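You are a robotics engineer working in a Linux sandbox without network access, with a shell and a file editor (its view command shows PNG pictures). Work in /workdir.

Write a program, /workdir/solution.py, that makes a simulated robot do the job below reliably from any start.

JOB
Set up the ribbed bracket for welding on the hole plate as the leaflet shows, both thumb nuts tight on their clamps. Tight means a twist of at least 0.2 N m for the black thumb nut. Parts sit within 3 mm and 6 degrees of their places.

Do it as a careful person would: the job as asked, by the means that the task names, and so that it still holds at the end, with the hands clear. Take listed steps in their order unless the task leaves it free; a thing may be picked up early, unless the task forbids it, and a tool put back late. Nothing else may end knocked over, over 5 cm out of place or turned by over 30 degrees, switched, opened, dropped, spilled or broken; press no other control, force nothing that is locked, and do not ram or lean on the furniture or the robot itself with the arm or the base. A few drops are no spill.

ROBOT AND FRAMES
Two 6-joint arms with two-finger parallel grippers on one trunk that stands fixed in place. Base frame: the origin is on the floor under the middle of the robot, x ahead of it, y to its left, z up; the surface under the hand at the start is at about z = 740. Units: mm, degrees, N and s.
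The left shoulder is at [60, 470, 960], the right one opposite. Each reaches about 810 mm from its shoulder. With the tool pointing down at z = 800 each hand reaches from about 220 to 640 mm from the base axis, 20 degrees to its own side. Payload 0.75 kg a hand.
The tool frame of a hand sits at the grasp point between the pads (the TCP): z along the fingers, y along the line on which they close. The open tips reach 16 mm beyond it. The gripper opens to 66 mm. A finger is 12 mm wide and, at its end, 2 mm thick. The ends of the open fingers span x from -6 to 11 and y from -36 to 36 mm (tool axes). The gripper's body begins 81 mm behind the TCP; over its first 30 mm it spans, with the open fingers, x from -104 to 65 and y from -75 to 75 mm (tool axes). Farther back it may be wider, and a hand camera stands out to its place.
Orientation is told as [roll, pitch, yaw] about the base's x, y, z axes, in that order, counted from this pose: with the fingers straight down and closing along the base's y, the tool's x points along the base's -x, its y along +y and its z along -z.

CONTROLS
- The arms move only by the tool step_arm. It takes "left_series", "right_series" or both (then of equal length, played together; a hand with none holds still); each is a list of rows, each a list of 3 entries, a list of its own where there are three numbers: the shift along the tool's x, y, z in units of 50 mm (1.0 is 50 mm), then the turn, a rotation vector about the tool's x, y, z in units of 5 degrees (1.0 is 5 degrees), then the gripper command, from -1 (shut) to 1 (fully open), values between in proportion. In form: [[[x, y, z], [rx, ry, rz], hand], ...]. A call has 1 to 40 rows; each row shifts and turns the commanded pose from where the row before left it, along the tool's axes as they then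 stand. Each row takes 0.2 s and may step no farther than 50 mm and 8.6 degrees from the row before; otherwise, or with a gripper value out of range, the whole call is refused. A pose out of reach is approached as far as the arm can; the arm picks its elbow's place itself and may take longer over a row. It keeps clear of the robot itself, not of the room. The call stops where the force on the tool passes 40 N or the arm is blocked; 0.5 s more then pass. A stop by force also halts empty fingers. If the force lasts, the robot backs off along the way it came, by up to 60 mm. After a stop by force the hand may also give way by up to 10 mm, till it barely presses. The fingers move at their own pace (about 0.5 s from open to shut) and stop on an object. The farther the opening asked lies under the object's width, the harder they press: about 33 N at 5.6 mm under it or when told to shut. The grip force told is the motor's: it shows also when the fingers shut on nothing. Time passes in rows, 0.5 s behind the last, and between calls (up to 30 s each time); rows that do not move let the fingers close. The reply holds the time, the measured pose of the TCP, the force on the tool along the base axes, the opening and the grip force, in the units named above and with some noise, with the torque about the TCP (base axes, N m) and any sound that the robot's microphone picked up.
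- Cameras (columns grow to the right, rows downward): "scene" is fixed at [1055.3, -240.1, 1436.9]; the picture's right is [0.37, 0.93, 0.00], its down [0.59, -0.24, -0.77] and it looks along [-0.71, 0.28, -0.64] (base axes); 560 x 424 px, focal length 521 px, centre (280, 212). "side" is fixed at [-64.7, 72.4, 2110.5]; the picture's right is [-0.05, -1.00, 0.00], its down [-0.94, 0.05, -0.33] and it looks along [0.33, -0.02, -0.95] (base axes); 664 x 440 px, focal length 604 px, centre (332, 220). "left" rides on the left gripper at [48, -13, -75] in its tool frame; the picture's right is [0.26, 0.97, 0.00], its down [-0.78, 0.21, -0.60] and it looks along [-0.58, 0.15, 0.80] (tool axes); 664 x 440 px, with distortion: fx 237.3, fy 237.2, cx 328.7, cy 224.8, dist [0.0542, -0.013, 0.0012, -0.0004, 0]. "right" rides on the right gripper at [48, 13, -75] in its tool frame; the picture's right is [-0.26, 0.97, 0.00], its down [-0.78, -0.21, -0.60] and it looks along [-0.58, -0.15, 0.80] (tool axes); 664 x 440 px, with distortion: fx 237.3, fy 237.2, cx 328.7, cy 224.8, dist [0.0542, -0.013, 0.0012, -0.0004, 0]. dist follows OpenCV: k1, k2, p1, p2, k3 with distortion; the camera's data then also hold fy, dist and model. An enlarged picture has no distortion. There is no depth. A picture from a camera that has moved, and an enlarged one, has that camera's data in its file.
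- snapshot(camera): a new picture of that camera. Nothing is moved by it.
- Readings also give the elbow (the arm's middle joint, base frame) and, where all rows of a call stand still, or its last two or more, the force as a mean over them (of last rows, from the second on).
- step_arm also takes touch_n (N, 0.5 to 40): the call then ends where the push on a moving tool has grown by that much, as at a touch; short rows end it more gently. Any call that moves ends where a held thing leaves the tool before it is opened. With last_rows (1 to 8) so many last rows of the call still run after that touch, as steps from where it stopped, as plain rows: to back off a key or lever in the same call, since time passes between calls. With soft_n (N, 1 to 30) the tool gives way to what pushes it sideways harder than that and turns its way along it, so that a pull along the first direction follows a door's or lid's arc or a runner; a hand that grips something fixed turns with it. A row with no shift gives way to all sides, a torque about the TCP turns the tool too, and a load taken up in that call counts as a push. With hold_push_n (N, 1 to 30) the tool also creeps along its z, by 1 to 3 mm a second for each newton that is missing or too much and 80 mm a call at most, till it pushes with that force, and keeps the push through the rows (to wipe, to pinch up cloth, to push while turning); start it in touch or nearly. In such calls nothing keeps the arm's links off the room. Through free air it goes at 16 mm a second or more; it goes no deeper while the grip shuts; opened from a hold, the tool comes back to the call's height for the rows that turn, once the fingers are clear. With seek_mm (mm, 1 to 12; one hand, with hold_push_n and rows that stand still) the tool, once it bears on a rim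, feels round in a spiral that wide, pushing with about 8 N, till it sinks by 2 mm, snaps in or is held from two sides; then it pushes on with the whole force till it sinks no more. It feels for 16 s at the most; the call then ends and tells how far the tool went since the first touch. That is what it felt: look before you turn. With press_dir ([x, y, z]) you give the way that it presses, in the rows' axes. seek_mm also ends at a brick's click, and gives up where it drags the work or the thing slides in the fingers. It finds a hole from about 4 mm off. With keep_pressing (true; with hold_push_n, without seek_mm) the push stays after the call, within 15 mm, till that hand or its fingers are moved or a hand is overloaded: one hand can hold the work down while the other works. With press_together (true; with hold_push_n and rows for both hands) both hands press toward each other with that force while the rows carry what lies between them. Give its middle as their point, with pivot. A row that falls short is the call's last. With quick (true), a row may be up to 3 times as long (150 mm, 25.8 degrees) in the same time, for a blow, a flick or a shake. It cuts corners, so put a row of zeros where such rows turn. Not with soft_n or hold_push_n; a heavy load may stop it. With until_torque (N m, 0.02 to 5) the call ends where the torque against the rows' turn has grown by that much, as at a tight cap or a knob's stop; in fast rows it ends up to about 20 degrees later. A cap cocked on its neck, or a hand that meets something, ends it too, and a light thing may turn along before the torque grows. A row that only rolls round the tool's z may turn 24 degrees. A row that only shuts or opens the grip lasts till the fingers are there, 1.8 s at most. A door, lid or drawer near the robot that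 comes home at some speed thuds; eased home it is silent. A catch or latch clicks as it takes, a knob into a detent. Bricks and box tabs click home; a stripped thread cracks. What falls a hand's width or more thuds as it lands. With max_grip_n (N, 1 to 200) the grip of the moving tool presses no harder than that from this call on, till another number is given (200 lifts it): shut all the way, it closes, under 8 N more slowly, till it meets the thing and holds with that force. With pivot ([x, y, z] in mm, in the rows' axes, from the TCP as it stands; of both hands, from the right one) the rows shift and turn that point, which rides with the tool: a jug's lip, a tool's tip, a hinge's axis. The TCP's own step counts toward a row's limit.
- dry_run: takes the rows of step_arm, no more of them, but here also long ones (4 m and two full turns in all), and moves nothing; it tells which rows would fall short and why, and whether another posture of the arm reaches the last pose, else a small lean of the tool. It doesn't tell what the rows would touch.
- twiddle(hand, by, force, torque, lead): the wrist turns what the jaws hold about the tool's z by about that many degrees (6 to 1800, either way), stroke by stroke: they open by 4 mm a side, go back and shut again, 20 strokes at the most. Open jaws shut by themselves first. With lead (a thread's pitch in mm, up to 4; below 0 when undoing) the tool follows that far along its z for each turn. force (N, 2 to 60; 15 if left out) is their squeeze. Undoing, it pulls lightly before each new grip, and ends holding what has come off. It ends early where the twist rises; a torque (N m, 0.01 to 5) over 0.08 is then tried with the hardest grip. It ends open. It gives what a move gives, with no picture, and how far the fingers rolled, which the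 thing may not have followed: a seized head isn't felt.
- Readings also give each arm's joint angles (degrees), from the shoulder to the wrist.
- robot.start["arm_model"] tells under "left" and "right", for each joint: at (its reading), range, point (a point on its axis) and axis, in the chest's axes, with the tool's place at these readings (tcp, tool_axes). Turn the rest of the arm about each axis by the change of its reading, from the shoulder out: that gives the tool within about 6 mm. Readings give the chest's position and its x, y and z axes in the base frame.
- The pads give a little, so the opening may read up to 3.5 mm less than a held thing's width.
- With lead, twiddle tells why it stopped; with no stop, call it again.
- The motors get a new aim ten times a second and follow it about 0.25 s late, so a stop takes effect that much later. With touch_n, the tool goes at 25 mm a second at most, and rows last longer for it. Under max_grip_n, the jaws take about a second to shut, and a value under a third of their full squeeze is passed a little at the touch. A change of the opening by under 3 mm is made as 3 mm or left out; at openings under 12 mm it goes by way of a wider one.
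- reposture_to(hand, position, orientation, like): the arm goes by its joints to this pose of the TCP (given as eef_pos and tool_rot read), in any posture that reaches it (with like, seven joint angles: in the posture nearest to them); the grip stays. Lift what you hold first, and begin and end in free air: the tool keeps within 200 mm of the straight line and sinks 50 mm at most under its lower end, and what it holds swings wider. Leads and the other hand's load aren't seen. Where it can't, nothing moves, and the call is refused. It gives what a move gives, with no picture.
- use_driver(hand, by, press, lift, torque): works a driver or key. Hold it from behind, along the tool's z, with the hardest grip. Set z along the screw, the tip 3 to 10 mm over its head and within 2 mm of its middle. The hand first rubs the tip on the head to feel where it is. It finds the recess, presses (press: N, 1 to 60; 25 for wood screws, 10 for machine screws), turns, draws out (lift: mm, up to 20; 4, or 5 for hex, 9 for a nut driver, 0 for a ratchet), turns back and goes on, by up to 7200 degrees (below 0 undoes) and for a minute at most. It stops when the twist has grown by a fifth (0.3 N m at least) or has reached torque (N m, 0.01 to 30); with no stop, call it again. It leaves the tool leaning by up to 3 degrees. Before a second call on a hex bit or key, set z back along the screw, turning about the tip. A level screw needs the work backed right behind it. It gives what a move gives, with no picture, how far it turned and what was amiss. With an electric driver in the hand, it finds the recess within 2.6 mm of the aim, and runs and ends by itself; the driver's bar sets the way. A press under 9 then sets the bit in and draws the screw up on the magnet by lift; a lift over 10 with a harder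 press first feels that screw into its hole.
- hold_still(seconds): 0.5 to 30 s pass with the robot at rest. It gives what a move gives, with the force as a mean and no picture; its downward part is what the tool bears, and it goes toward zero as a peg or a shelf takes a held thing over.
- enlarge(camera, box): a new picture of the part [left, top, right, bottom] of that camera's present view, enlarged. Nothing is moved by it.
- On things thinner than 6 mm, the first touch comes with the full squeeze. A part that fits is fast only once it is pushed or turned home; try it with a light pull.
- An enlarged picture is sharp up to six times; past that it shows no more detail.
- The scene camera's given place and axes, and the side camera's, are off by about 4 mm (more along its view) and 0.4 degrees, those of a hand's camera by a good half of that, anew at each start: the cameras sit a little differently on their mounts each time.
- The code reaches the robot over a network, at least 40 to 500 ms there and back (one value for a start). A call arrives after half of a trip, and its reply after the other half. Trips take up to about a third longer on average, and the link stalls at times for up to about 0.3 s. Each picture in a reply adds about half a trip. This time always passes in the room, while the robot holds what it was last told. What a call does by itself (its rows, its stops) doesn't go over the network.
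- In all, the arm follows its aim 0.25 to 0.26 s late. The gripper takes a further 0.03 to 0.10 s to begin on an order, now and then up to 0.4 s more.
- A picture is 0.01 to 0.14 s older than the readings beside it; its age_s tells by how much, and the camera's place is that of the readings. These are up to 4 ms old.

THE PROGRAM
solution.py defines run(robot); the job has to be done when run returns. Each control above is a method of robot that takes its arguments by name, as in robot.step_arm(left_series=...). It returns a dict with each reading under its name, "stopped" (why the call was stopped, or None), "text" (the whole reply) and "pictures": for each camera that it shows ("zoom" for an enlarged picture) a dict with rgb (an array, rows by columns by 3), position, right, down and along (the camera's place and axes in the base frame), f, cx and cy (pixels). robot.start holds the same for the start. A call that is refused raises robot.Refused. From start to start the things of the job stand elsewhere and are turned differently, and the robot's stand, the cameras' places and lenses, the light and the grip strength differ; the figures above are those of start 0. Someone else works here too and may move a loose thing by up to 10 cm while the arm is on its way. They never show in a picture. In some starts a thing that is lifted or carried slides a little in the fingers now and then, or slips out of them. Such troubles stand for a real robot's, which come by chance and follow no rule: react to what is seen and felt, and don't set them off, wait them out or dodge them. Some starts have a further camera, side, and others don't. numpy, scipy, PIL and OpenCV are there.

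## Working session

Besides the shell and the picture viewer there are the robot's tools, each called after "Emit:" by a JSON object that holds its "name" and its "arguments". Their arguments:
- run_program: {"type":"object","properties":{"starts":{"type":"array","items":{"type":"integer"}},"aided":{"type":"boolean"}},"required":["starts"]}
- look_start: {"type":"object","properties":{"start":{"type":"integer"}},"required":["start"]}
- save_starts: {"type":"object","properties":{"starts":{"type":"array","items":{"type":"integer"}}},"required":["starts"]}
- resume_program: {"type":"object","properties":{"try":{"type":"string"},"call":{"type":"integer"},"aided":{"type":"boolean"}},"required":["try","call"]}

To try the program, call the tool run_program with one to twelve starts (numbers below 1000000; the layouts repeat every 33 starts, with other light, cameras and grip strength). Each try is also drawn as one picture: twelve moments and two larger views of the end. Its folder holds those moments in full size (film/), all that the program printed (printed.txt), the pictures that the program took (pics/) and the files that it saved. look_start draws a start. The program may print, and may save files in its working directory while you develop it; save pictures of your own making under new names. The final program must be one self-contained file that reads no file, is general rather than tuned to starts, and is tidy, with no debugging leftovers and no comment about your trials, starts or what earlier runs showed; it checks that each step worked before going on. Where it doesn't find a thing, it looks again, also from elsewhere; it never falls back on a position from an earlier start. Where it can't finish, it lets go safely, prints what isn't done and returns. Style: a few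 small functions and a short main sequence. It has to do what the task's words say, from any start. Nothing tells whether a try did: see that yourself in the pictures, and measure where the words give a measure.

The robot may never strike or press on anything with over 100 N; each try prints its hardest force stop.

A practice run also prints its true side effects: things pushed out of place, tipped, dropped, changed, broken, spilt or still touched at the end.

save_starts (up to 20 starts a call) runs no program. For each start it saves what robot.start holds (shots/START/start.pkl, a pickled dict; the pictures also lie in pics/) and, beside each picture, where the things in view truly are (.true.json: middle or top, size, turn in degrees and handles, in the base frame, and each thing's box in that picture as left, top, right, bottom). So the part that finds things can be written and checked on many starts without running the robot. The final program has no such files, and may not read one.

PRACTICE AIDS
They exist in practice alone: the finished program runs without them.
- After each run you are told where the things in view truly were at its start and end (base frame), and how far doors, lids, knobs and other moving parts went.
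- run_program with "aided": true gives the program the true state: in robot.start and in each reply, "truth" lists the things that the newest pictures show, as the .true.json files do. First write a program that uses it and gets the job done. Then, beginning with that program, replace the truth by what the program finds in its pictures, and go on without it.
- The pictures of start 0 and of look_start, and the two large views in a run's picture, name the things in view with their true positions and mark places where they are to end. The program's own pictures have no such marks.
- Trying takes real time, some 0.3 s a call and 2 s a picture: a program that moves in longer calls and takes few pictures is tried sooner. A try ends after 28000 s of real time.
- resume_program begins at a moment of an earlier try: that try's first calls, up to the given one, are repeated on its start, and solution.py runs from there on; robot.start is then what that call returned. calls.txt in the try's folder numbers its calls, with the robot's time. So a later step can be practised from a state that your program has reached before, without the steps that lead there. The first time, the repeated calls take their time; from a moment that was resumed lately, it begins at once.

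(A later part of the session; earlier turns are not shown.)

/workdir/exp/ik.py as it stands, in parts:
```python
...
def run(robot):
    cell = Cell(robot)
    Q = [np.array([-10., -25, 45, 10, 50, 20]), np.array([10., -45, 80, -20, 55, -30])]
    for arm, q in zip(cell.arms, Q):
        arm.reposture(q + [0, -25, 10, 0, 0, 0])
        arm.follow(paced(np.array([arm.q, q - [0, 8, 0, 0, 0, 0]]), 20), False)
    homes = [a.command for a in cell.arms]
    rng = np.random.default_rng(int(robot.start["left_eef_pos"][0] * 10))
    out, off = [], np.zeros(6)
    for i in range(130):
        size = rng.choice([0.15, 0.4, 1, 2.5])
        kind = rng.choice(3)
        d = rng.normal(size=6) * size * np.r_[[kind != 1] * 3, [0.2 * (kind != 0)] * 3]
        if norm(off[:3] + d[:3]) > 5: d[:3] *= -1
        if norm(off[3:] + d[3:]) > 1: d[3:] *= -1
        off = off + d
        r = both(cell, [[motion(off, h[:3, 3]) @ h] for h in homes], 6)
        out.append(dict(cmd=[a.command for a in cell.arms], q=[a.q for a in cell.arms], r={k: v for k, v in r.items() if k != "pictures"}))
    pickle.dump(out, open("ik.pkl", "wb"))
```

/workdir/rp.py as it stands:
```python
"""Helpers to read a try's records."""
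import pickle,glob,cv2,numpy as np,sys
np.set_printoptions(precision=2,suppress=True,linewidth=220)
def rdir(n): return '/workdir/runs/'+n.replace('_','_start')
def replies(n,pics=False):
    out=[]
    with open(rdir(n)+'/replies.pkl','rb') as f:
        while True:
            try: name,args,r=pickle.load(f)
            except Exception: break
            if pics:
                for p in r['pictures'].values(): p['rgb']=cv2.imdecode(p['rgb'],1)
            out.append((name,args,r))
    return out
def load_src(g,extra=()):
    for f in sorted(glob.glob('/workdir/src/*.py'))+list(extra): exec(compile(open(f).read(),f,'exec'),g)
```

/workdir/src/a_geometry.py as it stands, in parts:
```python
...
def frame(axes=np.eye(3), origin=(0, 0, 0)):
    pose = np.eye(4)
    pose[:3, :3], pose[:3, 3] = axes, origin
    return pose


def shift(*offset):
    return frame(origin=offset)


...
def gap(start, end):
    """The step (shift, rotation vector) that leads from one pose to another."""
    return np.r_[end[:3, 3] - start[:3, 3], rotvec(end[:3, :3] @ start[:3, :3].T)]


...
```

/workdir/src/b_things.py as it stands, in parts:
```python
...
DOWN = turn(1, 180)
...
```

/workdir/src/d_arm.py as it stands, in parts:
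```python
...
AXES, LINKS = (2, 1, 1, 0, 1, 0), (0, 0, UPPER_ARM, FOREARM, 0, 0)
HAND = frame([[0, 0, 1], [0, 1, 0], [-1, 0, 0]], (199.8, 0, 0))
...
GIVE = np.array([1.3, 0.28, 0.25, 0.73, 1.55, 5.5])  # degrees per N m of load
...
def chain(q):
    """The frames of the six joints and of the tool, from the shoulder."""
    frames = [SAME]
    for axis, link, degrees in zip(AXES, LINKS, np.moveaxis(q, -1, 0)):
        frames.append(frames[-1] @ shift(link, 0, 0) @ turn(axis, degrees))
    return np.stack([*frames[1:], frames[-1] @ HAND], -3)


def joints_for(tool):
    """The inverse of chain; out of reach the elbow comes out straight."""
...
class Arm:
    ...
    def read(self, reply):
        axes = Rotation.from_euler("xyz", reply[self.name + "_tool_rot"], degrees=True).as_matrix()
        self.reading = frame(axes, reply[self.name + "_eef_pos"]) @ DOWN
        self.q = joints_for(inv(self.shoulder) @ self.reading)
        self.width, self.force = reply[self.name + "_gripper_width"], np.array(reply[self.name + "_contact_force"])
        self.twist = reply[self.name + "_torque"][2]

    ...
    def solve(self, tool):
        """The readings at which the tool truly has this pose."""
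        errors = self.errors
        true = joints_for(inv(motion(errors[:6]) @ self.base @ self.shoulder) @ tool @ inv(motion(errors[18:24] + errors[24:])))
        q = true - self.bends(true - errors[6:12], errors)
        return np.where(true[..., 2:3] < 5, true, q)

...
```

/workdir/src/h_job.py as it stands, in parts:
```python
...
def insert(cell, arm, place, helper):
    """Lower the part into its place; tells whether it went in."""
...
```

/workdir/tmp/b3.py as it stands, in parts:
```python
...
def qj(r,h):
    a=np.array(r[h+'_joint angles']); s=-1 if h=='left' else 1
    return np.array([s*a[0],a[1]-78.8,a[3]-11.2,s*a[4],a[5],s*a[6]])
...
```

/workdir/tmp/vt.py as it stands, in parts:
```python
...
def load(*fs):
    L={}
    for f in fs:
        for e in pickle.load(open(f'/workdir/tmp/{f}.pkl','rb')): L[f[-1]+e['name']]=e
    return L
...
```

```bash
cd /workdir; cat > tmp/k1.py <<'EOF'
import sys; sys.path.insert(0,'/workdir')
from rp import *
load_src(globals())
def jac(q):
    c=chain(q); p=c[6,:3,3]
    return np.array([np.r_[np.cross(f[:3,a],p-f[:3,3])/1000,f[:3,a]] for f,a in zip(c,AXES)]).T
def data(run,k):
    D=pickle.load(open(rdir(run)+'/ik.pkl','rb')); h=('left','right')[k]; sh=shift(60,470*(1-2*k),960)
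    C=np.array([inv(sh)@e['cmd'][k] for e in D]); qc=joints_for(C); q=np.array([e['q'][k] for e in D])
    tau=np.array([jac(x).T@np.r_[e['r'][h+'_contact_force'],e['r'][h+'_torque']] for x,e in zip(q,D)])
    return C,qc,q,tau
if __name__=='__main__':
  for run in ('020_0','020_5'):
    for k in (0,1):
        C,qc,q,tau=data(run,k); print(run,k,q[0].round())
        G=[];res=[]
        for j in range(6):
            A=np.c_[qc[:,j]-q[:,j],np.ones(len(q))]; c=np.linalg.lstsq(A,tau[:,j],rcond=None)[0]
            print('  j',j,'give %.2f'%(-1/c[0]),'std q %.2f'%q[:,j].std(),'std tau %.3f'%tau[:,j].std(),'res deg %.3f'%((tau[:,j]-A@c).std()/abs(c[0])))
        aim=q-tau*GIVE; aim-=(aim-qc).mean(0)
        E=np.array([gap(c,chain(a)[6]) for c,a in zip(C,aim)]); S=np.array([gap(a,b) for a,b in zip(C,C[1:])])
        if run=='020_0' and k==0:
            for i in range(1,45): print(S[i-1],'|',E[i],'| %.2f %.2f'%(norm(E[i,:3]),norm(E[i,3:])),aim[i]-aim[i-1])
EOF
python3 tmp/k1.py
```

```text
020_0 0 [-10. -34.  45.  10.  50.  20.]
  j 0 give 1.70 std q 1.17 std tau 0.676 res deg 1.138
  j 1 give -1.88 std q 0.87 std tau 1.378 res deg 2.531
  j 2 give 0.19 std q 2.45 std tau 3.274 res deg 0.467
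  j 3 give -86.59 std q 2.80 std tau 0.125 res deg 10.819
  j 4 give -0.34 std q 2.51 std tau 2.472 res deg 0.792
  j 5 give -72.49 std q 4.17 std tau 0.038 res deg 2.780
[ 0.17  0.1   0.15  0.01 -0.02 -0.03] | [13.45 -3.72 20.85 -0.95 -5.09 -0.48] | 25.09 5.20 [-0.34 -0.32 -0.55 -0.07 -1.94 -0.01]
[ 0.56  0.19 -0.33  0.    0.    0.  ] | [ 12.01 -11.51  19.09  -0.84  -4.94  -1.41] | 25.32 5.21 [-0.64  0.22 -0.06 -0.08 -0.04  0.36]
[ 0.07  0.14 -0.01  0.01  0.05  0.03] | [10.92  3.23 15.64 -0.59 -3.94  0.06] | 19.35 3.98 [ 1.2   0.1   0.08  0.1   0.95 -0.19]
[ 0.32 -0.73  0.99  0.    0.    0.  ] | [ 18.62 -11.81  31.22  -1.45  -7.47  -1.47] | 38.22 7.75 [-1.1  -0.42 -1.02 -0.18 -2.24  0.09]
[ 0.14  0.02 -0.11  0.    0.    0.  ] | [10.66 -7.25 17.15 -0.92 -4.27 -0.8 ] | 21.45 4.44 [ 0.2   0.51  0.51 -0.08  2.26 -0.07]
[ 0.38  0.81 -0.59  0.    0.    0.  ] | [ 10.2  -19.38  15.88  -0.9   -4.6   -2.01] | 27.05 5.10 [-0.95  0.27 -0.01  0.04 -0.61  0.17]
[-0.52  0.42 -0.34  0.    0.    0.  ] | [12.41  0.11 17.15 -0.62 -4.34 -0.24] | 21.17 4.39 [ 1.66 -0.14 -0.03  0.19  0.49 -0.08]
[-0.01 -0.06  0.3   0.    0.    0.  ] | [ 4.47 -4.25  8.73 -0.2  -1.86 -0.53] | 10.69 1.94 [-0.54  0.16  0.36 -0.13  2.02  0.14]
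[ 1.27 -1.14 -1.22  0.    0.    0.  ] | [  8.71 -16.95  18.13  -0.84  -4.3   -1.78] | 26.30 4.73 [-1.01 -0.1  -0.48 -0.06 -1.95 -0.1 ]
[-0.17  0.05 -0.08  0.    0.    0.  ] | [10.29 -9.9  16.84 -0.65 -4.19 -1.27] | 22.08 4.42 [ 0.6   0.23 -0.21  0.09  0.1   0.11]
[ 0.    0.    0.    0.22 -0.29  0.14] | [-6.59  4.6  -6.    0.42  2.28  0.52] | 10.03 2.37 [ 0.76  0.6   1.13  0.29  4.71 -0.47]
[0.   0.   0.   0.01 0.02 0.08] | [ -0.94 -10.81   1.67   0.01  -0.12  -1.21] | 10.98 1.22 [-1.19 -0.1  -0.51 -0.01 -1.86  0.16]
[ 0.    0.    0.    0.01 -0.12 -0.29] | [-10.2    5.66 -12.82   0.63   3.4    0.71] | 17.34 3.53 [ 1.22  0.21  1.3   0.01  1.99 -0.07]
[ 0.84  3.84  1.93  0.02 -0.45  0.15] | [ 3.57  1.81  2.9  -0.11 -0.92  0.1 ] | 4.94 0.93 [ 0.31 -0.54 -0.81  0.16 -3.54  0.12]
[ 0.12 -0.09 -0.26  0.02 -0.05  0.07] | [-11.98   4.57 -15.58   0.89   4.03   0.64] | 20.18 4.17 [-0.16  0.43  1.21  0.17  3.45 -0.21]
[ 0.21 -2.63  5.73  0.    0.    0.  ] | [ 11.19 -11.59  17.67  -0.65  -4.76  -1.41] | 23.91 5.00 [-1.12 -1.3  -2.03  0.3  -5.66 -0.19]
[ 0.    0.    0.   -0.   -0.04 -0.29] | [ 1.58 -7.42  4.71 -0.46 -1.18 -0.15] | 8.92 1.28 [ 0.19  0.32  0.56 -0.43  2.71 -0.23]
[-0.04 -0.49 -0.   -0.09  0.1  -0.05] | [ 0.25 -9.15  2.63 -0.21 -0.95 -0.46] | 9.53 1.08 [-0.22  0.05  0.19 -0.    0.1   0.19]
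[-0.56 -5.24  2.04  0.    0.    0.  ] | [  5.5  -14.27   8.59  -0.26  -2.99  -1.74] | 17.54 3.47 [-0.82 -0.13 -0.55  0.29 -1.39  0.19]
[ 0.3  -2.14  1.61  0.    0.    0.  ] | [ 11.17 -11.16  17.61  -0.62  -4.91  -1.55] | 23.65 5.18 [ 0.19 -0.2  -0.94  0.14 -0.8  -0.21]
[-0.97 -0.04  0.14  0.    0.    0.  ] | [11.06 -9.62 16.91 -0.43 -4.46 -1.44] | 22.38 4.71 [ 0.08 -0.   -0.06  0.05  0.54  0.07]
[-0.01 -0.03 -0.33  0.    0.    0.  ] | [-2.32  1.46 -3.9   0.59  0.69 -0.22] | 4.77 0.93 [ 0.61  0.6   1.07 -0.13  3.63  0.09]
[-0.16  0.02 -0.06 -0.01 -0.04 -0.03] | [-2.04  1.69 -3.1   0.43  0.67  0.06] | 4.08 0.80 [ 0.03 -0.05 -0.03 -0.02  0.03 -0.24]
[ 0.    0.    0.   -0.01  0.17 -0.27] | [ 5.06 -0.27  8.36 -0.53 -1.86 -0.14] | 9.78 1.94 [ 0.18 -0.36 -0.72 -0.78 -1.53  0.58]
[-0.15  0.11  0.09 -0.04  0.01 -0.  ] | [ 2.77 -4.29  3.84 -0.41 -1.16 -0.42] | 6.39 1.30 [-0.38  0.2   0.22 -0.05  0.31 -0.03]
[ 0.    0.    0.   -0.3   0.03 -0.11] | [-0.01  8.85 -3.81  0.04  0.53  0.94] | 9.64 1.07 [ 1.12  0.34  0.25 -0.27  1.13  0.13]
[-0.07  0.21 -0.47 -0.06  0.03  0.09] | [ -9.84  -0.76 -11.62   0.41   3.11   0.23] | 15.24 3.15 [-0.99  0.06  0.62 -0.23  1.98 -0.01]
[-0.02  0.06 -2.03  0.09  0.06 -0.11] | [ 1.75 -2.    3.17 -0.31 -0.73 -0.14] | 4.14 0.80 [ 0.16 -0.31 -0.62  0.08 -2.97  0.17]
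[-0.2  -0.21  0.76  0.   -0.09  0.2 ] | [ 3.26 -3.53  3.96 -0.14 -1.18 -0.3 ] | 6.22 1.23 [-0.24  0.02 -0.14  0.54 -0.33 -0.51]
[-0.63  0.19  1.    0.    0.    0.  ] | [ 1.44 -2.28  2.49 -0.06 -0.37 -0.1 ] | 3.67 0.39 [ 0.08 -0.09 -0.02 -0.13  0.93  0.07]
[ 0.93 -0.48  0.82 -0.04  0.09  0.3 ] | [ 11.57 -14.12  18.86  -0.93  -4.84  -1.66] | 26.25 5.20 [-0.77 -0.4  -0.94  0.06 -3.18 -0.08]
[-0.16 -0.47 -0.89  0.    0.    0.  ] | [-2.13 -1.55 -3.55  0.28  0.59 -0.38] | 4.42 0.76 [0.66 0.71 1.17 0.04 3.73 0.03]
[-4.68 -5.6   2.44 -0.74  0.07  0.82] | [-11.63  10.64 -14.94   0.84   4.49   1.39] | 21.72 4.78 [ 0.22 -0.46  1.3   0.02  3.37 -2.09]
[-0.13 -0.86 -2.73  0.05  0.    0.08] | [-18.86  13.66 -26.19   1.35   7.17   1.33] | 35.05 7.41 [ 0.07  0.74  0.59 -0.18  1.37  0.36]
[-0.39  0.09  0.14  0.    0.    0.  ] | [-19.11  10.98 -24.45   1.38   6.9    0.98] | 32.92 7.11 [-0.25 -0.36  0.38  0.05 -0.28  0.05]
[ 0.    0.    0.   -0.03  0.03 -0.03] | [-16.65  11.41 -22.17   1.15   6.13   1.22] | 29.99 6.36 [ 0.09 -0.07 -0.11  0.02 -0.57 -0.25]
[-0.02  1.06 -0.15  0.    0.    0.  ] | [-13.04  13.46 -17.45   1.17   5.02   1.29] | 25.61 5.31 [ 0.3  -0.25 -0.09  0.23 -0.77  0.07]
[ 0.    0.    0.    0.09  0.02 -0.1 ] | [-14.83  10.46 -19.33   0.95   5.39   1.45] | 26.52 5.66 [-0.29  0.05  0.16 -0.06  0.21 -0.34]
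[ 2.11 -0.36  0.5   0.51  0.27 -0.41] | [ 8.81 -9.46 14.89 -0.8  -4.07 -1.21] | 19.72 4.32 [-1.18 -0.82 -2.09  0.41 -6.56  0.75]
[-0.21  1.62  1.03  0.    0.    0.  ] | [11.4   5.95 15.46 -0.81 -4.08  0.45] | 20.11 4.18 [ 1.48 -0.11 -0.1   0.01  0.23 -0.16]
[-1.24  1.64  0.45  0.66  0.15  0.71] | [ 10.13 -14.22  15.84  -0.97  -4.27  -1.94] | 23.57 4.79 [-1.78  0.11 -0.32  0.67  0.29 -0.22]
[-0.1   0.03 -0.03 -0.01 -0.06 -0.01] | [10.13 -6.47 13.4  -0.71 -3.68 -1.13] | 18.01 3.91 [ 0.6   0.15 -0.    0.19  0.47 -0.16]
[ 2.17 -0.7   0.42  0.77  0.95  0.53] | [15.82 -9.24 25.84 -1.2  -6.76 -1.82] | 31.68 7.10 [-0.36  0.44 -2.43  0.93  0.02 -0.45]
[ 0.19  0.23 -0.03  0.05 -0.01 -0.01] | [ 15.65 -25.03  29.94  -1.72  -7.66  -3.14] | 42.05 8.46 [-1.24 -0.09 -0.25 -0.17 -0.67 -0.03]
020_0 1 [ 10. -53.  80. -20.  55. -30.]
  j 0 give 0.88 std q 1.18 std tau 0.470 res deg 0.376
  j 1 give 2.47 std q 1.14 std tau 0.711 res deg 1.692
  j 2 give 0.20 std q 2.02 std tau 2.122 res deg 0.286
  j 3 give 17.50 std q 1.82 std tau 0.144 res deg 2.519
  j 4 give -0.75 std q 2.07 std tau 1.336 res deg 0.971
  j 5 give 490.56 std q 3.92 std tau 0.040 res deg 19.755
020_5 0 [-10. -33.  45.   9.  50.  20.]
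  j 0 give 27.29 std q 0.36 std tau 0.464 res deg 12.647
  j 1 give 5.79 std q 1.28 std tau 1.163 res deg 6.712
  j 2 give 0.17 std q 2.20 std tau 2.607 res deg 0.315
  j 3 give 20.76 std q 0.93 std tau 0.112 res deg 2.326
  j 4 give -0.46 std q 1.60 std tau 1.789 res deg 0.793
  j 5 give -29.72 std q 1.04 std tau 0.054 res deg 1.584
020_5 1 [ 10. -53.  80. -21.  55. -30.]
  j 0 give 1.29 std q 0.55 std tau 0.493 res deg 0.627
  j 1 give 1.78 std q 1.03 std tau 0.774 res deg 1.305
  j 2 give 0.18 std q 1.39 std tau 2.126 res deg 0.267
  j 3 give 24.15 std q 1.20 std tau 0.172 res deg 4.155
  j 4 give 22.53 std q 0.85 std tau 1.298 res deg 29.244
  j 5 give 54.12 std q 1.22 std tau 0.038 res deg 2.063
```

```bash
cd /workdir; cat > tmp/k2.py <<'EOF'
import sys; sys.path.insert(0,'/workdir/tmp')
exec(open('/workdir/tmp/k1.py').read().split("if __name__")[0])
f=lambda a:' '.join('%5.2f'%x for x in a)
for run,k in (('020_5',0),):
    C,qc,q,tau=data(run,k); S=np.array([gap(a,b) for a,b in zip(C,C[1:])]); E=q-qc; E-=np.median(E,0)
    for i in range(1,75): print('%4.1f %4.2f'%(norm(S[i-1,:3]),norm(S[i-1,3:])),'| dc',f(qc[i]-qc[i-1]),'| dq',f(q[i]-q[i-1]),'| e',f(E[i]))
EOF
python3 tmp/k2.py
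```

```text
 0.4 0.04 | dc  0.02  0.01  0.01  0.04 -0.02 -0.01 | dq  0.17  0.27 -0.53 -0.59  0.16  0.49 | e -0.21 -0.72  0.32  0.01 -0.07  0.04
 2.0 0.00 | dc -0.18 -0.26  0.41  0.14 -0.12 -0.26 | dq  0.00  0.01  0.01  0.00 -0.01 -0.00 | e -0.03 -0.46 -0.08 -0.12  0.03  0.30
 0.2 0.00 | dc -0.01  0.05 -0.09 -0.00  0.04 -0.00 | dq  0.04  0.03 -0.04 -0.15  0.04  0.13 | e  0.02 -0.47 -0.04 -0.27  0.03  0.43
 0.3 0.00 | dc  0.00  0.06 -0.14 -0.01  0.07  0.02 | dq  0.00  0.01  0.01  0.00 -0.01 -0.00 | e  0.02 -0.53  0.11 -0.26 -0.06  0.41
 0.0 0.16 | dc  0.02 -0.04  0.09 -0.05 -0.11  0.19 | dq  0.01 -0.04  0.04 -0.01  0.00  0.01 | e  0.01 -0.53  0.05 -0.22  0.06  0.23
 0.1 0.00 | dc -0.01  0.03 -0.06  0.00  0.03 -0.00 | dq -0.02  0.07 -0.13  0.04  0.15 -0.00 | e  0.01 -0.49 -0.02 -0.17  0.18  0.23
 0.2 0.03 | dc -0.01 -0.06  0.09  0.01 -0.03 -0.04 | dq  0.01  0.01  0.03 -0.00 -0.03  0.01 | e  0.02 -0.42 -0.09 -0.18  0.18  0.28
 5.0 0.96 | dc -0.41 -0.93  1.07  1.32  0.03 -0.70 | dq -0.31  0.01  0.30  1.52  0.24 -0.89 | e  0.12  0.52 -0.86  0.02  0.40  0.09
 1.4 0.77 | dc -0.28 -0.11  0.16  1.03 -0.30 -1.20 | dq -0.11 -0.09  0.59  0.49 -0.36 -1.01 | e  0.29  0.53 -0.44 -0.51  0.34  0.28
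 0.0 0.60 | dc  0.17  0.03 -0.12 -0.75  0.10  1.00 | dq  0.01 -0.08  0.09 -0.06 -0.10  0.30 | e  0.13  0.43 -0.22  0.18  0.15 -0.42
 0.2 0.03 | dc  0.02 -0.02  0.05 -0.04 -0.03  0.06 | dq -0.02  0.02 -0.09 -0.00  0.08 -0.01 | e  0.09  0.46 -0.37  0.22  0.25 -0.48
 0.0 0.03 | dc  0.00  0.02 -0.05 -0.02  0.06  0.01 | dq -0.02 -0.15  0.47  0.00 -0.33  0.02 | e  0.06  0.30  0.16  0.25 -0.14 -0.47
 0.6 0.00 | dc  0.06 -0.03  0.05 -0.03 -0.02  0.07 | dq  0.01 -0.04 -0.03 -0.07  0.05  0.15 | e  0.01  0.29  0.08  0.21 -0.07 -0.38
 0.8 0.43 | dc  0.17  0.08 -0.20 -0.49  0.23  0.76 | dq -0.01  0.05 -0.27 -0.52  0.59  0.93 | e -0.17  0.26  0.01  0.17  0.28 -0.22
 7.5 0.66 | dc -0.53 -1.88  3.63  1.36 -1.88 -1.35 | dq -0.04 -1.05  2.96  0.73 -1.89 -0.74 | e  0.32  1.09 -0.67 -0.46  0.27  0.38
 0.6 0.20 | dc  0.02  0.15 -0.30 -0.28  0.20  0.14 | dq -0.04 -0.12  0.18  0.12 -0.17 -0.16 | e  0.26  0.82 -0.18 -0.06 -0.09  0.09
 1.3 0.25 | dc  0.08 -0.24  0.30 -0.16  0.03 -0.05 | dq -0.03 -0.14  0.40 -0.03 -0.12 -0.01 | e  0.16  0.92 -0.09  0.07 -0.25  0.13
 0.2 0.10 | dc  0.01  0.08 -0.17  0.02  0.17  0.06 | dq -0.00 -0.02 -0.11 -0.03  0.50 -0.04 | e  0.15  0.82 -0.03  0.01  0.09  0.04
 2.2 0.97 | dc -0.19 -0.30  0.62  0.09 -0.56 -1.19 | dq -0.15 -0.17  0.37  0.24 -0.60 -1.05 | e  0.19  0.95 -0.28  0.16  0.05  0.18
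 0.0 0.04 | dc -0.00  0.02 -0.04  0.01  0.05 -0.04 | dq -0.01 -0.07  0.05  0.00  0.02 -0.01 | e  0.18  0.86 -0.19  0.16  0.02  0.20
 0.0 0.36 | dc -0.10  0.10 -0.20  0.40  0.27 -0.13 | dq -0.01  0.02 -0.15 -0.03  0.50 -0.04 | e  0.27  0.78 -0.14 -0.27  0.25  0.29
 1.4 0.48 | dc -0.10  0.62 -1.35  0.05  1.20  0.05 | dq -0.12 -0.12 -0.71  0.11  0.83 -0.15 | e  0.25  0.03  0.49 -0.21 -0.12  0.09
 1.0 0.00 | dc -0.04  0.18 -0.20  0.02  0.03 -0.05 | dq -0.02  0.03 -0.19 -0.11  0.05  0.13 | e  0.27 -0.11  0.50 -0.34 -0.10  0.27
 1.9 0.00 | dc  0.03 -0.25  0.73  0.06 -0.47 -0.08 | dq -0.01 -0.02 -0.03  0.02 -0.02 -0.13 | e  0.22  0.12 -0.25 -0.38  0.36  0.22
 0.1 0.09 | dc -0.03 -0.07  0.16  0.10 -0.15 -0.06 | dq -0.02 -0.04  0.07  0.08 -0.07  0.02 | e  0.23  0.14 -0.35 -0.40  0.44  0.30
 0.8 0.14 | dc  0.06  0.25 -0.44 -0.13  0.29  0.22 | dq -0.00  0.00 -0.04 -0.04 -0.05  0.00 | e  0.18 -0.11  0.05 -0.31  0.10  0.08
 0.0 0.06 | dc  0.02 -0.01  0.02 -0.07 -0.03  0.03 | dq -0.01 -0.03  0.03  0.01  0.00 -0.02 | e  0.15 -0.12  0.06 -0.24  0.13  0.04
 1.3 0.00 | dc  0.08 -0.00  0.20 -0.01 -0.21  0.05 | dq -0.01 -0.02  0.02  0.07 -0.05  0.03 | e  0.05 -0.14 -0.13 -0.15  0.30  0.02
 0.0 0.30 | dc  0.10  0.03 -0.09 -0.43  0.09  0.25 | dq -0.01 -0.02  0.07  0.07 -0.25 -0.13 | e -0.06 -0.19  0.04  0.35 -0.05 -0.37
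 1.3 0.00 | dc  0.13  0.09 -0.24 -0.10  0.12  0.20 | dq -0.02  0.01 -0.00 -0.04 -0.02  0.09 | e -0.21 -0.26  0.27  0.41 -0.19 -0.47
 0.3 0.00 | dc -0.02 -0.02  0.04  0.02 -0.02 -0.04 | dq  0.01  0.01 -0.05 -0.02  0.04  0.03 | e -0.17 -0.23  0.17  0.37 -0.13 -0.41
 0.0 0.46 | dc -0.14 -0.12  0.34  0.67 -0.37 -0.68 | dq  0.01 -0.01 -0.00 -0.01  0.01  0.02 | e -0.02 -0.12 -0.17 -0.30  0.25  0.29
 0.5 0.20 | dc -0.01 -0.01 -0.02 -0.09  0.14 -0.09 | dq  0.02 -0.04  0.08 -0.04 -0.13  0.00 | e  0.01 -0.15 -0.07 -0.26 -0.02  0.38
 2.4 0.00 | dc -0.13  0.10 -0.56  0.00  0.47 -0.04 | dq  0.03  0.07 -0.34 -0.05  0.48  0.07 | e  0.16 -0.19  0.15 -0.31 -0.01  0.50
 2.4 0.00 | dc  0.02 -0.55  0.72  0.02 -0.17 -0.02 | dq -0.01 -0.03  0.16  0.07 -0.04 -0.04 | e  0.13  0.33 -0.41 -0.26  0.13  0.48
 4.2 0.00 | dc -0.05 -1.02  1.78  0.17 -0.73 -0.27 | dq -0.01 -0.42  1.84  0.09 -0.69 -0.25 | e  0.17  0.93 -0.35 -0.34  0.17  0.50
 0.0 0.39 | dc -0.07 -0.20  0.50  0.41 -0.60 -0.33 | dq -0.11 -0.11  0.60  0.70 -0.95 -0.86 | e  0.13  1.02 -0.25 -0.04 -0.18 -0.03
 0.4 0.12 | dc -0.01 -0.12  0.30  0.03 -0.27 -0.13 | dq -0.00 -0.07  0.05 -0.00  0.02 -0.00 | e  0.13  1.07 -0.49 -0.07  0.11  0.09
 1.0 0.10 | dc  0.08  0.10 -0.06 -0.14  0.01  0.20 | dq  0.02 -0.19  0.49 -0.14 -0.29  0.15 | e  0.06  0.78  0.06 -0.07 -0.19  0.04
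 0.2 0.00 | dc -0.00 -0.02 -0.00 -0.00  0.02 -0.00 | dq -0.03 -0.05  0.02  0.14  0.01 -0.12 | e  0.03  0.75  0.08  0.08 -0.20 -0.08
 1.7 0.00 | dc  0.17 -0.01  0.13 -0.09 -0.15  0.19 | dq  0.07 -0.09  0.04 -0.21 -0.09  0.36 | e -0.07  0.67 -0.01 -0.05 -0.14  0.09
 1.9 0.21 | dc  0.06 -0.12 -0.15 -0.06  0.40  0.27 | dq  0.04 -0.06  0.03  0.06  0.36  0.22 | e -0.08  0.73  0.16  0.08 -0.18  0.04
 0.9 0.00 | dc -0.08 -0.03  0.14  0.07 -0.10 -0.13 | dq  0.01 -0.09  0.09 -0.05 -0.09  0.01 | e  0.01  0.67  0.10 -0.04 -0.18  0.18
 1.8 0.00 | dc -0.10  0.08 -0.42 -0.00  0.35 -0.03 | dq  0.02 -0.10  0.02 -0.06  0.21  0.02 | e  0.13  0.49  0.55 -0.10 -0.32  0.23
 0.4 0.07 | dc -0.06  0.06 -0.11  0.09  0.08 -0.15 | dq  0.02  0.03 -0.23 -0.05  0.20  0.08 | e  0.21  0.46  0.42 -0.24 -0.20  0.46
 0.2 0.05 | dc -0.01 -0.02 -0.02 -0.00  0.04 -0.05 | dq -0.04 -0.05 -0.04  0.10 -0.02 -0.12 | e  0.17  0.43  0.40 -0.14 -0.26  0.39
 0.0 0.97 | dc  0.08 -0.57  1.33 -0.01 -1.67 -0.36 | dq -0.02 -0.06  0.11  0.15 -0.69 -0.84 | e  0.08  0.93 -0.82  0.02  0.72 -0.10
 0.6 0.12 | dc -0.05  0.12 -0.30 -0.00  0.30 -0.01 | dq  0.01 -0.10  0.14 -0.04 -0.14 -0.01 | e  0.14  0.71 -0.37 -0.02  0.28 -0.09
 1.9 0.00 | dc -0.00  0.25 -0.70 -0.09  0.44  0.13 | dq -0.04 -0.04 -0.08  0.00  0.35 -0.04 | e  0.10  0.43  0.25  0.08  0.19 -0.25
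 0.6 0.00 | dc  0.03  0.10 -0.09 -0.02 -0.01  0.04 | dq  0.03  0.01 -0.23 -0.09  0.12  0.08 | e  0.10  0.34  0.12  0.00  0.31 -0.21
 0.0 0.05 | dc -0.02  0.02 -0.04  0.06  0.05 -0.04 | dq  0.02 -0.03 -0.06 -0.07 -0.01  0.04 | e  0.13  0.29  0.10 -0.12  0.25 -0.13
 0.0 0.34 | dc  0.12 -0.05  0.07 -0.49 -0.12  0.55 | dq  0.02 -0.08  0.03 -0.28 -0.25  0.58 | e  0.04  0.26  0.05  0.09  0.12 -0.10
 0.3 0.03 | dc  0.01 -0.04  0.02 -0.00  0.05  0.03 | dq -0.03 -0.01 -0.01  0.14  0.00 -0.12 | e  0.00  0.28  0.03  0.24  0.07 -0.25
 0.8 0.07 | dc  0.08 -0.01 -0.10 -0.17  0.09  0.22 | dq -0.02 -0.07  0.07 -0.03 -0.09 -0.03 | e -0.09  0.23  0.19  0.38 -0.10 -0.50
 0.3 0.00 | dc -0.00 -0.01  0.08  0.02 -0.07 -0.02 | dq  0.01 -0.01 -0.08 -0.02  0.08  0.04 | e -0.07  0.23  0.04  0.34  0.05 -0.44
 0.0 0.14 | dc  0.05 -0.03  0.05 -0.20 -0.07  0.21 | dq -0.01 -0.08  0.11  0.01 -0.03 -0.02 | e -0.13  0.18  0.10  0.55  0.09 -0.66
 0.3 0.06 | dc -0.03  0.06 -0.08  0.04  0.09 -0.05 | dq  0.02 -0.06  0.05 -0.05 -0.09  0.01 | e -0.08  0.06  0.23  0.45 -0.08 -0.60
 0.0 0.36 | dc  0.05  0.15 -0.37 -0.29  0.44  0.49 | dq  0.04  0.01 -0.14 -0.64  0.16  1.04 | e -0.09 -0.08  0.46  0.10 -0.36 -0.05
 0.4 0.03 | dc -0.03  0.08 -0.10  0.04  0.03 -0.07 | dq  0.03 -0.04  0.01 -0.06 -0.06  0.04 | e -0.03 -0.20  0.57 -0.01 -0.45  0.06
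 6.3 1.10 | dc -0.78  0.55  0.09  2.03 -0.37 -2.49 | dq -0.62  0.03 -0.06  1.81 -0.19 -2.55 | e  0.13 -0.72  0.42 -0.22 -0.28 -0.00
 2.5 0.00 | dc  0.16  0.50 -0.77 -0.16  0.23  0.28 | dq  0.01  0.12 -0.13 -0.01  0.02  0.02 | e -0.02 -1.11  1.05 -0.08 -0.49 -0.27
 0.0 0.38 | dc  0.09  0.06 -0.17 -0.43  0.18  0.65 | dq  0.00  0.21 -0.61 -0.38  0.45  0.91 | e -0.11 -0.95  0.61 -0.03 -0.23 -0.01
 0.1 0.05 | dc  0.01 -0.02  0.04 -0.04 -0.05  0.04 | dq  0.02  0.05 -0.14 -0.03  0.08  0.05 | e -0.10 -0.88  0.44 -0.01 -0.09 -0.00
 0.2 0.06 | dc  0.01 -0.01  0.01  0.01  0.01  0.06 | dq  0.02  0.04 -0.16 -0.03  0.11  0.05 | e -0.09 -0.83  0.27 -0.05  0.01 -0.01
 3.8 0.77 | dc  0.40 -0.23  0.03 -0.72  0.68  1.25 | dq  0.46  0.00 -0.03 -0.63  0.57  1.12 | e -0.04 -0.60  0.22  0.04 -0.11 -0.14
 0.5 0.00 | dc -0.02  0.13 -0.22 -0.01  0.10  0.00 | dq  0.02  0.05 -0.14 -0.11  0.21  0.14 | e -0.01 -0.67  0.30 -0.07 -0.00 -0.01
 1.0 0.18 | dc  0.05 -0.12  0.40 -0.13 -0.36  0.21 | dq -0.00 -0.04  0.10  0.10 -0.18 -0.11 | e -0.06 -0.59  0.00  0.16  0.17 -0.33
 0.6 0.00 | dc  0.03  0.14 -0.26 -0.04  0.11  0.07 | dq  0.00  0.02 -0.04 -0.00  0.02  0.01 | e -0.09 -0.71  0.22  0.20  0.08 -0.38
 0.0 0.31 | dc  0.06 -0.18  0.39 -0.19 -0.50  0.21 | dq  0.05  0.01  0.11 -0.32 -0.75  0.59 | e -0.10 -0.53 -0.06  0.06 -0.17 -0.00
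 0.6 0.00 | dc -0.05 -0.08  0.07  0.03  0.02 -0.06 | dq  0.03  0.10 -0.05 -0.10  0.07  0.12 | e -0.02 -0.35 -0.18 -0.06 -0.12  0.17
 0.3 0.08 | dc -0.01 -0.06  0.08  0.10 -0.03 -0.04 | dq  0.02 -0.01  0.10  0.00 -0.09  0.00 | e  0.01 -0.30 -0.17 -0.16 -0.18  0.21
 0.1 0.00 | dc -0.01 -0.02  0.04  0.01 -0.01 -0.02 | dq -0.02 -0.11  0.20  0.09 -0.07 -0.17 | e  0.01 -0.39 -0.00 -0.08 -0.24  0.06
 0.0 0.07 | dc  0.00 -0.02  0.05  0.00 -0.07 -0.06 | dq  0.03  0.01  0.01 -0.14  0.00  0.12 | e  0.03 -0.36 -0.04 -0.22 -0.17  0.24
 0.0 0.02 | dc  0.00  0.01 -0.01 -0.02  0.02  0.02 | dq -0.00  0.06 -0.11  0.03  0.14  0.02 | e  0.03 -0.30 -0.14 -0.17 -0.04  0.23
```

```bash
cd /workdir; cat > tmp/k3.py <<'EOF'
import sys; sys.path.insert(0,'/workdir/tmp')
exec(open('/workdir/tmp/k1.py').read().split("if __name__")[0])
def qj(r,h):
    a=np.array(r[h+'_joint angles']); s=-1 if h=='left' else 1
    return np.array([s*a[0],a[1]-78.8,a[3]-11.2,s*a[4],a[5],s*a[6]])
R=[r for n,a,r in replies('019_0')]
for h,side in (('left',1),('right',-1)):
    sh=shift(60,470*side,960); E=[];F=[];G=[]
    for r in R:
        T=inv(sh)@frame(Rotation.from_euler('xyz',r[h+'_tool_rot'],degrees=True).as_matrix(),r[h+'_eef_pos'])@DOWN
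        el=np.array(r[h+'_elbow'])-sh[:3,3]; w=(T@inv(HAND))[:3,3]; q=qj(r,h)
        E.append(joints_for(T)-q); F.append([norm(el),norm(w-el),np.degrees(np.arctan2(el[1],el[0]))-q[0],-np.degrees(np.arctan2(el[2],np.hypot(*el[:2])))-q[1],np.cross(el,w)[2]/np.hypot(*el[:2])]); G.append(gap(chain(q)[6],T))
    np.set_printoptions(precision=3)
    print(h,'ik-told',np.mean(E,0),np.std(E,0)); print(' elbow',np.mean(F,0),np.std(F,0)); print(' fk',np.mean(G,0),np.std(G,0))
# idle arm: readings over time
for r in R[204:226]: print(r['left_eef_pos'],r['left_tool_rot'],r['left_elbow'],r['left_joint angles'])
EOF
python3 tmp/k3.py
```

```text
Traceback (most recent call last):
  File "/workdir/tmp/k3.py", line 10, in <module>
    T=inv(sh)@frame(Rotation.from_euler('xyz',r[h+'_tool_rot'],degrees=True).as_matrix(),r[h+'_eef_pos'])@DOWN
                                              ~^^^^^^^^^^^^^^^
KeyError: 'left_tool_rot'
```

```bash
cd /workdir; sed -i "s/R=\[r for n,a,r in replies('019_0')\]/R=[r for n,a,r in replies('019_0') if 'left_tool_rot' in r]/; s/R\[204:226\]/R[-16:]/" tmp/k3.py; python3 tmp/k3.py
```

```text
left ik-told [ 0.002  0.021 -0.05   0.026 -0.003 -0.026] [0.036 0.05  0.068 0.046 0.052 0.061]
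 elbow [305.641 300.007  32.504   4.24   -0.316] [ 0.417  0.326 74.967  8.256  0.827]
 fk [ 0.187 -0.13   0.092 -0.015 -0.042  0.023] [0.205 0.294 0.242 0.039 0.059 0.046]
right ik-told [-0.007  0.027 -0.053 -0.025  0.017  0.063] [0.034 0.047 0.087 0.058 0.07  0.066]
 elbow [305.847 299.944   8.115   2.7     0.018] [ 0.292  0.382 65.722  6.742  0.768]
 fk [ 0.137 -0.008 -0.037 -0.011  0.006 -0.043] [0.291 0.285 0.352 0.053 0.055 0.054]
[270.9, 25.6, 913.2] [43.6, -21.9, -36.5] [100.0, 228.0, 1143.0] [80.7, 42.1, 0.0, 66.4, -43.1, 93.4, 59.1]
[270.9, 25.6, 913.2] [43.6, -21.9, -36.5] [100.0, 228.0, 1143.0] [80.7, 42.1, 0.0, 66.4, -43.1, 93.4, 59.1]
[270.9, 25.5, 913.2] [43.6, -21.9, -36.5] [100.0, 228.0, 1143.0] [80.7, 42.1, 0.0, 66.4, -43.1, 93.4, 59.1]
[270.9, 25.6, 913.2] [43.6, -21.9, -36.5] [100.0, 228.0, 1143.0] [80.7, 42.1, 0.0, 66.4, -43.1, 93.4, 59.1]
[270.9, 25.6, 913.2] [43.6, -21.9, -36.5] [100.0, 228.0, 1143.0] [80.7, 42.1, 0.0, 66.4, -43.1, 93.4, 59.1]
[270.9, 25.6, 913.2] [43.6, -21.9, -36.5] [100.0, 228.0, 1143.0] [80.7, 42.1, 0.0, 66.4, -43.1, 93.4, 59.1]
[270.9, 25.6, 913.2] [43.6, -21.9, -36.5] [100.0, 228.0, 1143.0] [80.7, 42.1, 0.0, 66.4, -43.1, 93.4, 59.1]
[270.9, 25.6, 913.2] [43.6, -21.9, -36.5] [100.0, 228.0, 1143.0] [80.7, 42.1, 0.0, 66.4, -43.1, 93.4, 59.1]
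[270.6, 25.4, 913.3] [43.7, -22.6, -36.3] [99.0, 228.1, 1143.0] [80.9, 42.1, 0.0, 66.5, -43.4, 93.3, 59.8]
[270.5, 25.5, 913.4] [43.7, -22.6, -36.3] [99.0, 228.1, 1143.0] [80.9, 42.1, 0.0, 66.5, -43.4, 93.4, 59.8]
[270.4, 25.5, 913.4] [43.7, -22.6, -36.3] [99.0, 228.1, 1143.0] [80.9, 42.1, 0.0, 66.5, -43.4, 93.4, 59.8]
[270.4, 25.5, 913.5] [43.7, -22.6, -36.3] [99.0, 228.1, 1143.0] [80.9, 42.1, 0.0, 66.5, -43.4, 93.4, 59.8]
[270.3, 25.5, 913.6] [43.7, -22.6, -36.3] [99.0, 228.1, 1143.0] [80.9, 42.1, 0.0, 66.5, -43.4, 93.4, 59.8]
[270.3, 25.5, 913.6] [43.7, -22.6, -36.3] [99.0, 228.1, 1143.0] [80.9, 42.1, 0.0, 66.5, -43.4, 93.4, 59.8]
[270.2, 25.5, 913.6] [43.7, -22.6, -36.3] [99.0, 228.1, 1143.0] [80.9, 42.1, 0.0, 66.5, -43.4, 93.4, 59.8]
[270.2, 25.5, 913.7] [43.7, -22.6, -36.3] [99.0, 228.1, 1143.0] [80.9, 42.1, 0.0, 66.5, -43.4, 93.4, 59.8]
```

```bash
cd /workdir; cat > tmp/k4.py <<'EOF'
import sys; sys.path.insert(0,'/workdir/tmp')
exec(open('/workdir/tmp/k1.py').read().split("if __name__")[0])
def qj(r,h):
    a=np.array(r[h+'_joint angles']); s=-1 if h=='left' else 1
    return np.array([s*a[0],a[1]-78.775,a[3]-11.25,s*a[4],a[5],s*a[6]])
def J_(q): # mm and deg per deg
    J=jac(q).copy(); J[:3]*=1000*np.pi/180; return J
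def fine(run,k):
    D=pickle.load(open(rdir(run)+'/ik.pkl','rb')); h=('left','right')[k]
    C,qc,q,_=data(run,k); out=[]
    for e,x in zip(D,q):
        J=J_(x); W=np.diag([1/.08]*3+[1/.035]*3); A=J.T@W@W@J
        out.append(x+np.linalg.solve(A+np.eye(6)/.035**2,(qj(e['r'],h)-x)/.035**2))
    return qc,np.array(out)
SETS=[fine(r,k) for r in('020_0','020_5') for k in(0,1)]
JS=[np.array([J_(x) for x in qc]) for qc,q in SETS]
def aims(qc,Js,tp,tr,lam,w,mode,iters=20):
    a=qc[0].copy(); out=[a.copy()]; Wt=np.r_[1,1,1,w,w,w]
    for i in range(1,len(qc)):
        J=Js[i]; Jw=J*Wt[:,None]; P=Jw.T@inv(Jw@Jw.T+lam**2*np.eye(6))
        for t in (.5,1,1,1):
            c=qc[i-1]+t*(qc[i]-qc[i-1])
            for _ in range(iters):
                e=J@(c-a)
                if (norm(e[:3])<tp and norm(e[3:])<tr) if mode==0 else norm(e*Wt)<tp: break
                a=a+P@(e*Wt)
        out.append(a.copy())
    return np.array(out)
def score(A,q,show=False):
    res=[]
    for j in range(6):
        best=[]
        bands=np.array([0,.05,.1,.15,.2,.3,.4,.55,.7,.9,1.1])[:,None]; creeps=np.array([0,.08,.16,.3])[None]
        x=np.full((11,4),A[0,j]); X=[]
        for a in A[:,j]:
            x=np.clip(x,a-bands,a+bands); x=x+(a-x)*creeps; X.append(x)
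        E=(np.array(X)-q[:,j,None,None])[5:]; s=E.std(0); b=np.unravel_index(s.argmin(),s.shape); res.append((s.min(),bands[b[0],0],creeps[0,b[1]]))
    return np.array(res)
def total(*p):
    return np.mean([score(aims(qc,Js,*p),q)[:,0] for (qc,q),Js in zip(SETS,JS)],0)
if __name__=='__main__':
    np.set_printoptions(precision=3)
    print('exact',total(0.001,0.001,.01,5,0,2))
    for tp in(.5,1,1.5,2):
        for tr in(.2,.29,.4,.57):
            print(tp,tr,total(tp,tr,.01,5,0))
    for tp in(.5,1,1.5,2):
        for w in(1.7,3.5,5.2,8.7): print('comb',tp,w,total(tp,0,.01,w,1))
EOF
time python3 tmp/k4.py
```

```text
exact [0.073 0.127 0.182 0.16  0.197 0.204]
0.5 0.2 [0.073 0.127 0.185 0.159 0.196 0.205]
0.5 0.29 [0.073 0.127 0.186 0.158 0.197 0.202]
0.5 0.4 [0.074 0.127 0.187 0.168 0.204 0.214]
0.5 0.57 [0.074 0.129 0.191 0.179 0.218 0.228]
1 0.2 [0.073 0.125 0.191 0.164 0.205 0.21 ]
1 0.29 [0.074 0.125 0.194 0.162 0.206 0.205]
1 0.4 [0.075 0.128 0.202 0.177 0.231 0.222]
1 0.57 [0.075 0.13  0.205 0.197 0.243 0.238]
1.5 0.2 [0.076 0.127 0.205 0.168 0.212 0.211]
1.5 0.29 [0.076 0.127 0.203 0.165 0.209 0.203]
1.5 0.4 [0.08  0.133 0.226 0.179 0.224 0.224]
1.5 0.57 [0.082 0.133 0.228 0.207 0.248 0.262]
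2 0.2 [0.078 0.129 0.214 0.168 0.217 0.211]
2 0.29 [0.079 0.129 0.212 0.165 0.214 0.206]
2 0.4 [0.088 0.138 0.233 0.189 0.234 0.238]
2 0.57 [0.099 0.139 0.246 0.229 0.27  0.294]
comb 0.5 1.7 [0.072 0.127 0.185 0.158 0.197 0.204]
comb 0.5 3.5 [0.073 0.127 0.184 0.159 0.196 0.203]
comb 0.5 5.2 [0.073 0.126 0.184 0.159 0.197 0.202]
comb 0.5 8.7 [0.073 0.126 0.185 0.16  0.198 0.203]
comb 1 1.7 [0.074 0.129 0.215 0.194 0.25  0.239]
comb 1 3.5 [0.074 0.125 0.193 0.165 0.209 0.209]
comb 1 5.2 [0.073 0.124 0.189 0.16  0.203 0.204]
comb 1 8.7 [0.073 0.125 0.186 0.16  0.199 0.203]
comb 1.5 1.7 [0.085 0.137 0.237 0.227 0.257 0.279]
comb 1.5 3.5 [0.077 0.133 0.211 0.184 0.225 0.228]
comb 1.5 5.2 [0.075 0.126 0.201 0.166 0.212 0.21 ]
comb 1.5 8.7 [0.074 0.125 0.199 0.161 0.206 0.207]
comb 2 1.7 [0.091 0.141 0.278 0.269 0.33  0.345]
comb 2 3.5 [0.08  0.139 0.243 0.2   0.26  0.245]
comb 2 5.2 [0.08  0.134 0.229 0.175 0.223 0.22 ]
comb 2 8.7 [0.077 0.128 0.213 0.164 0.217 0.208]
real	0m3.095s
user	0m3.255s
sys	0m0.070s
```

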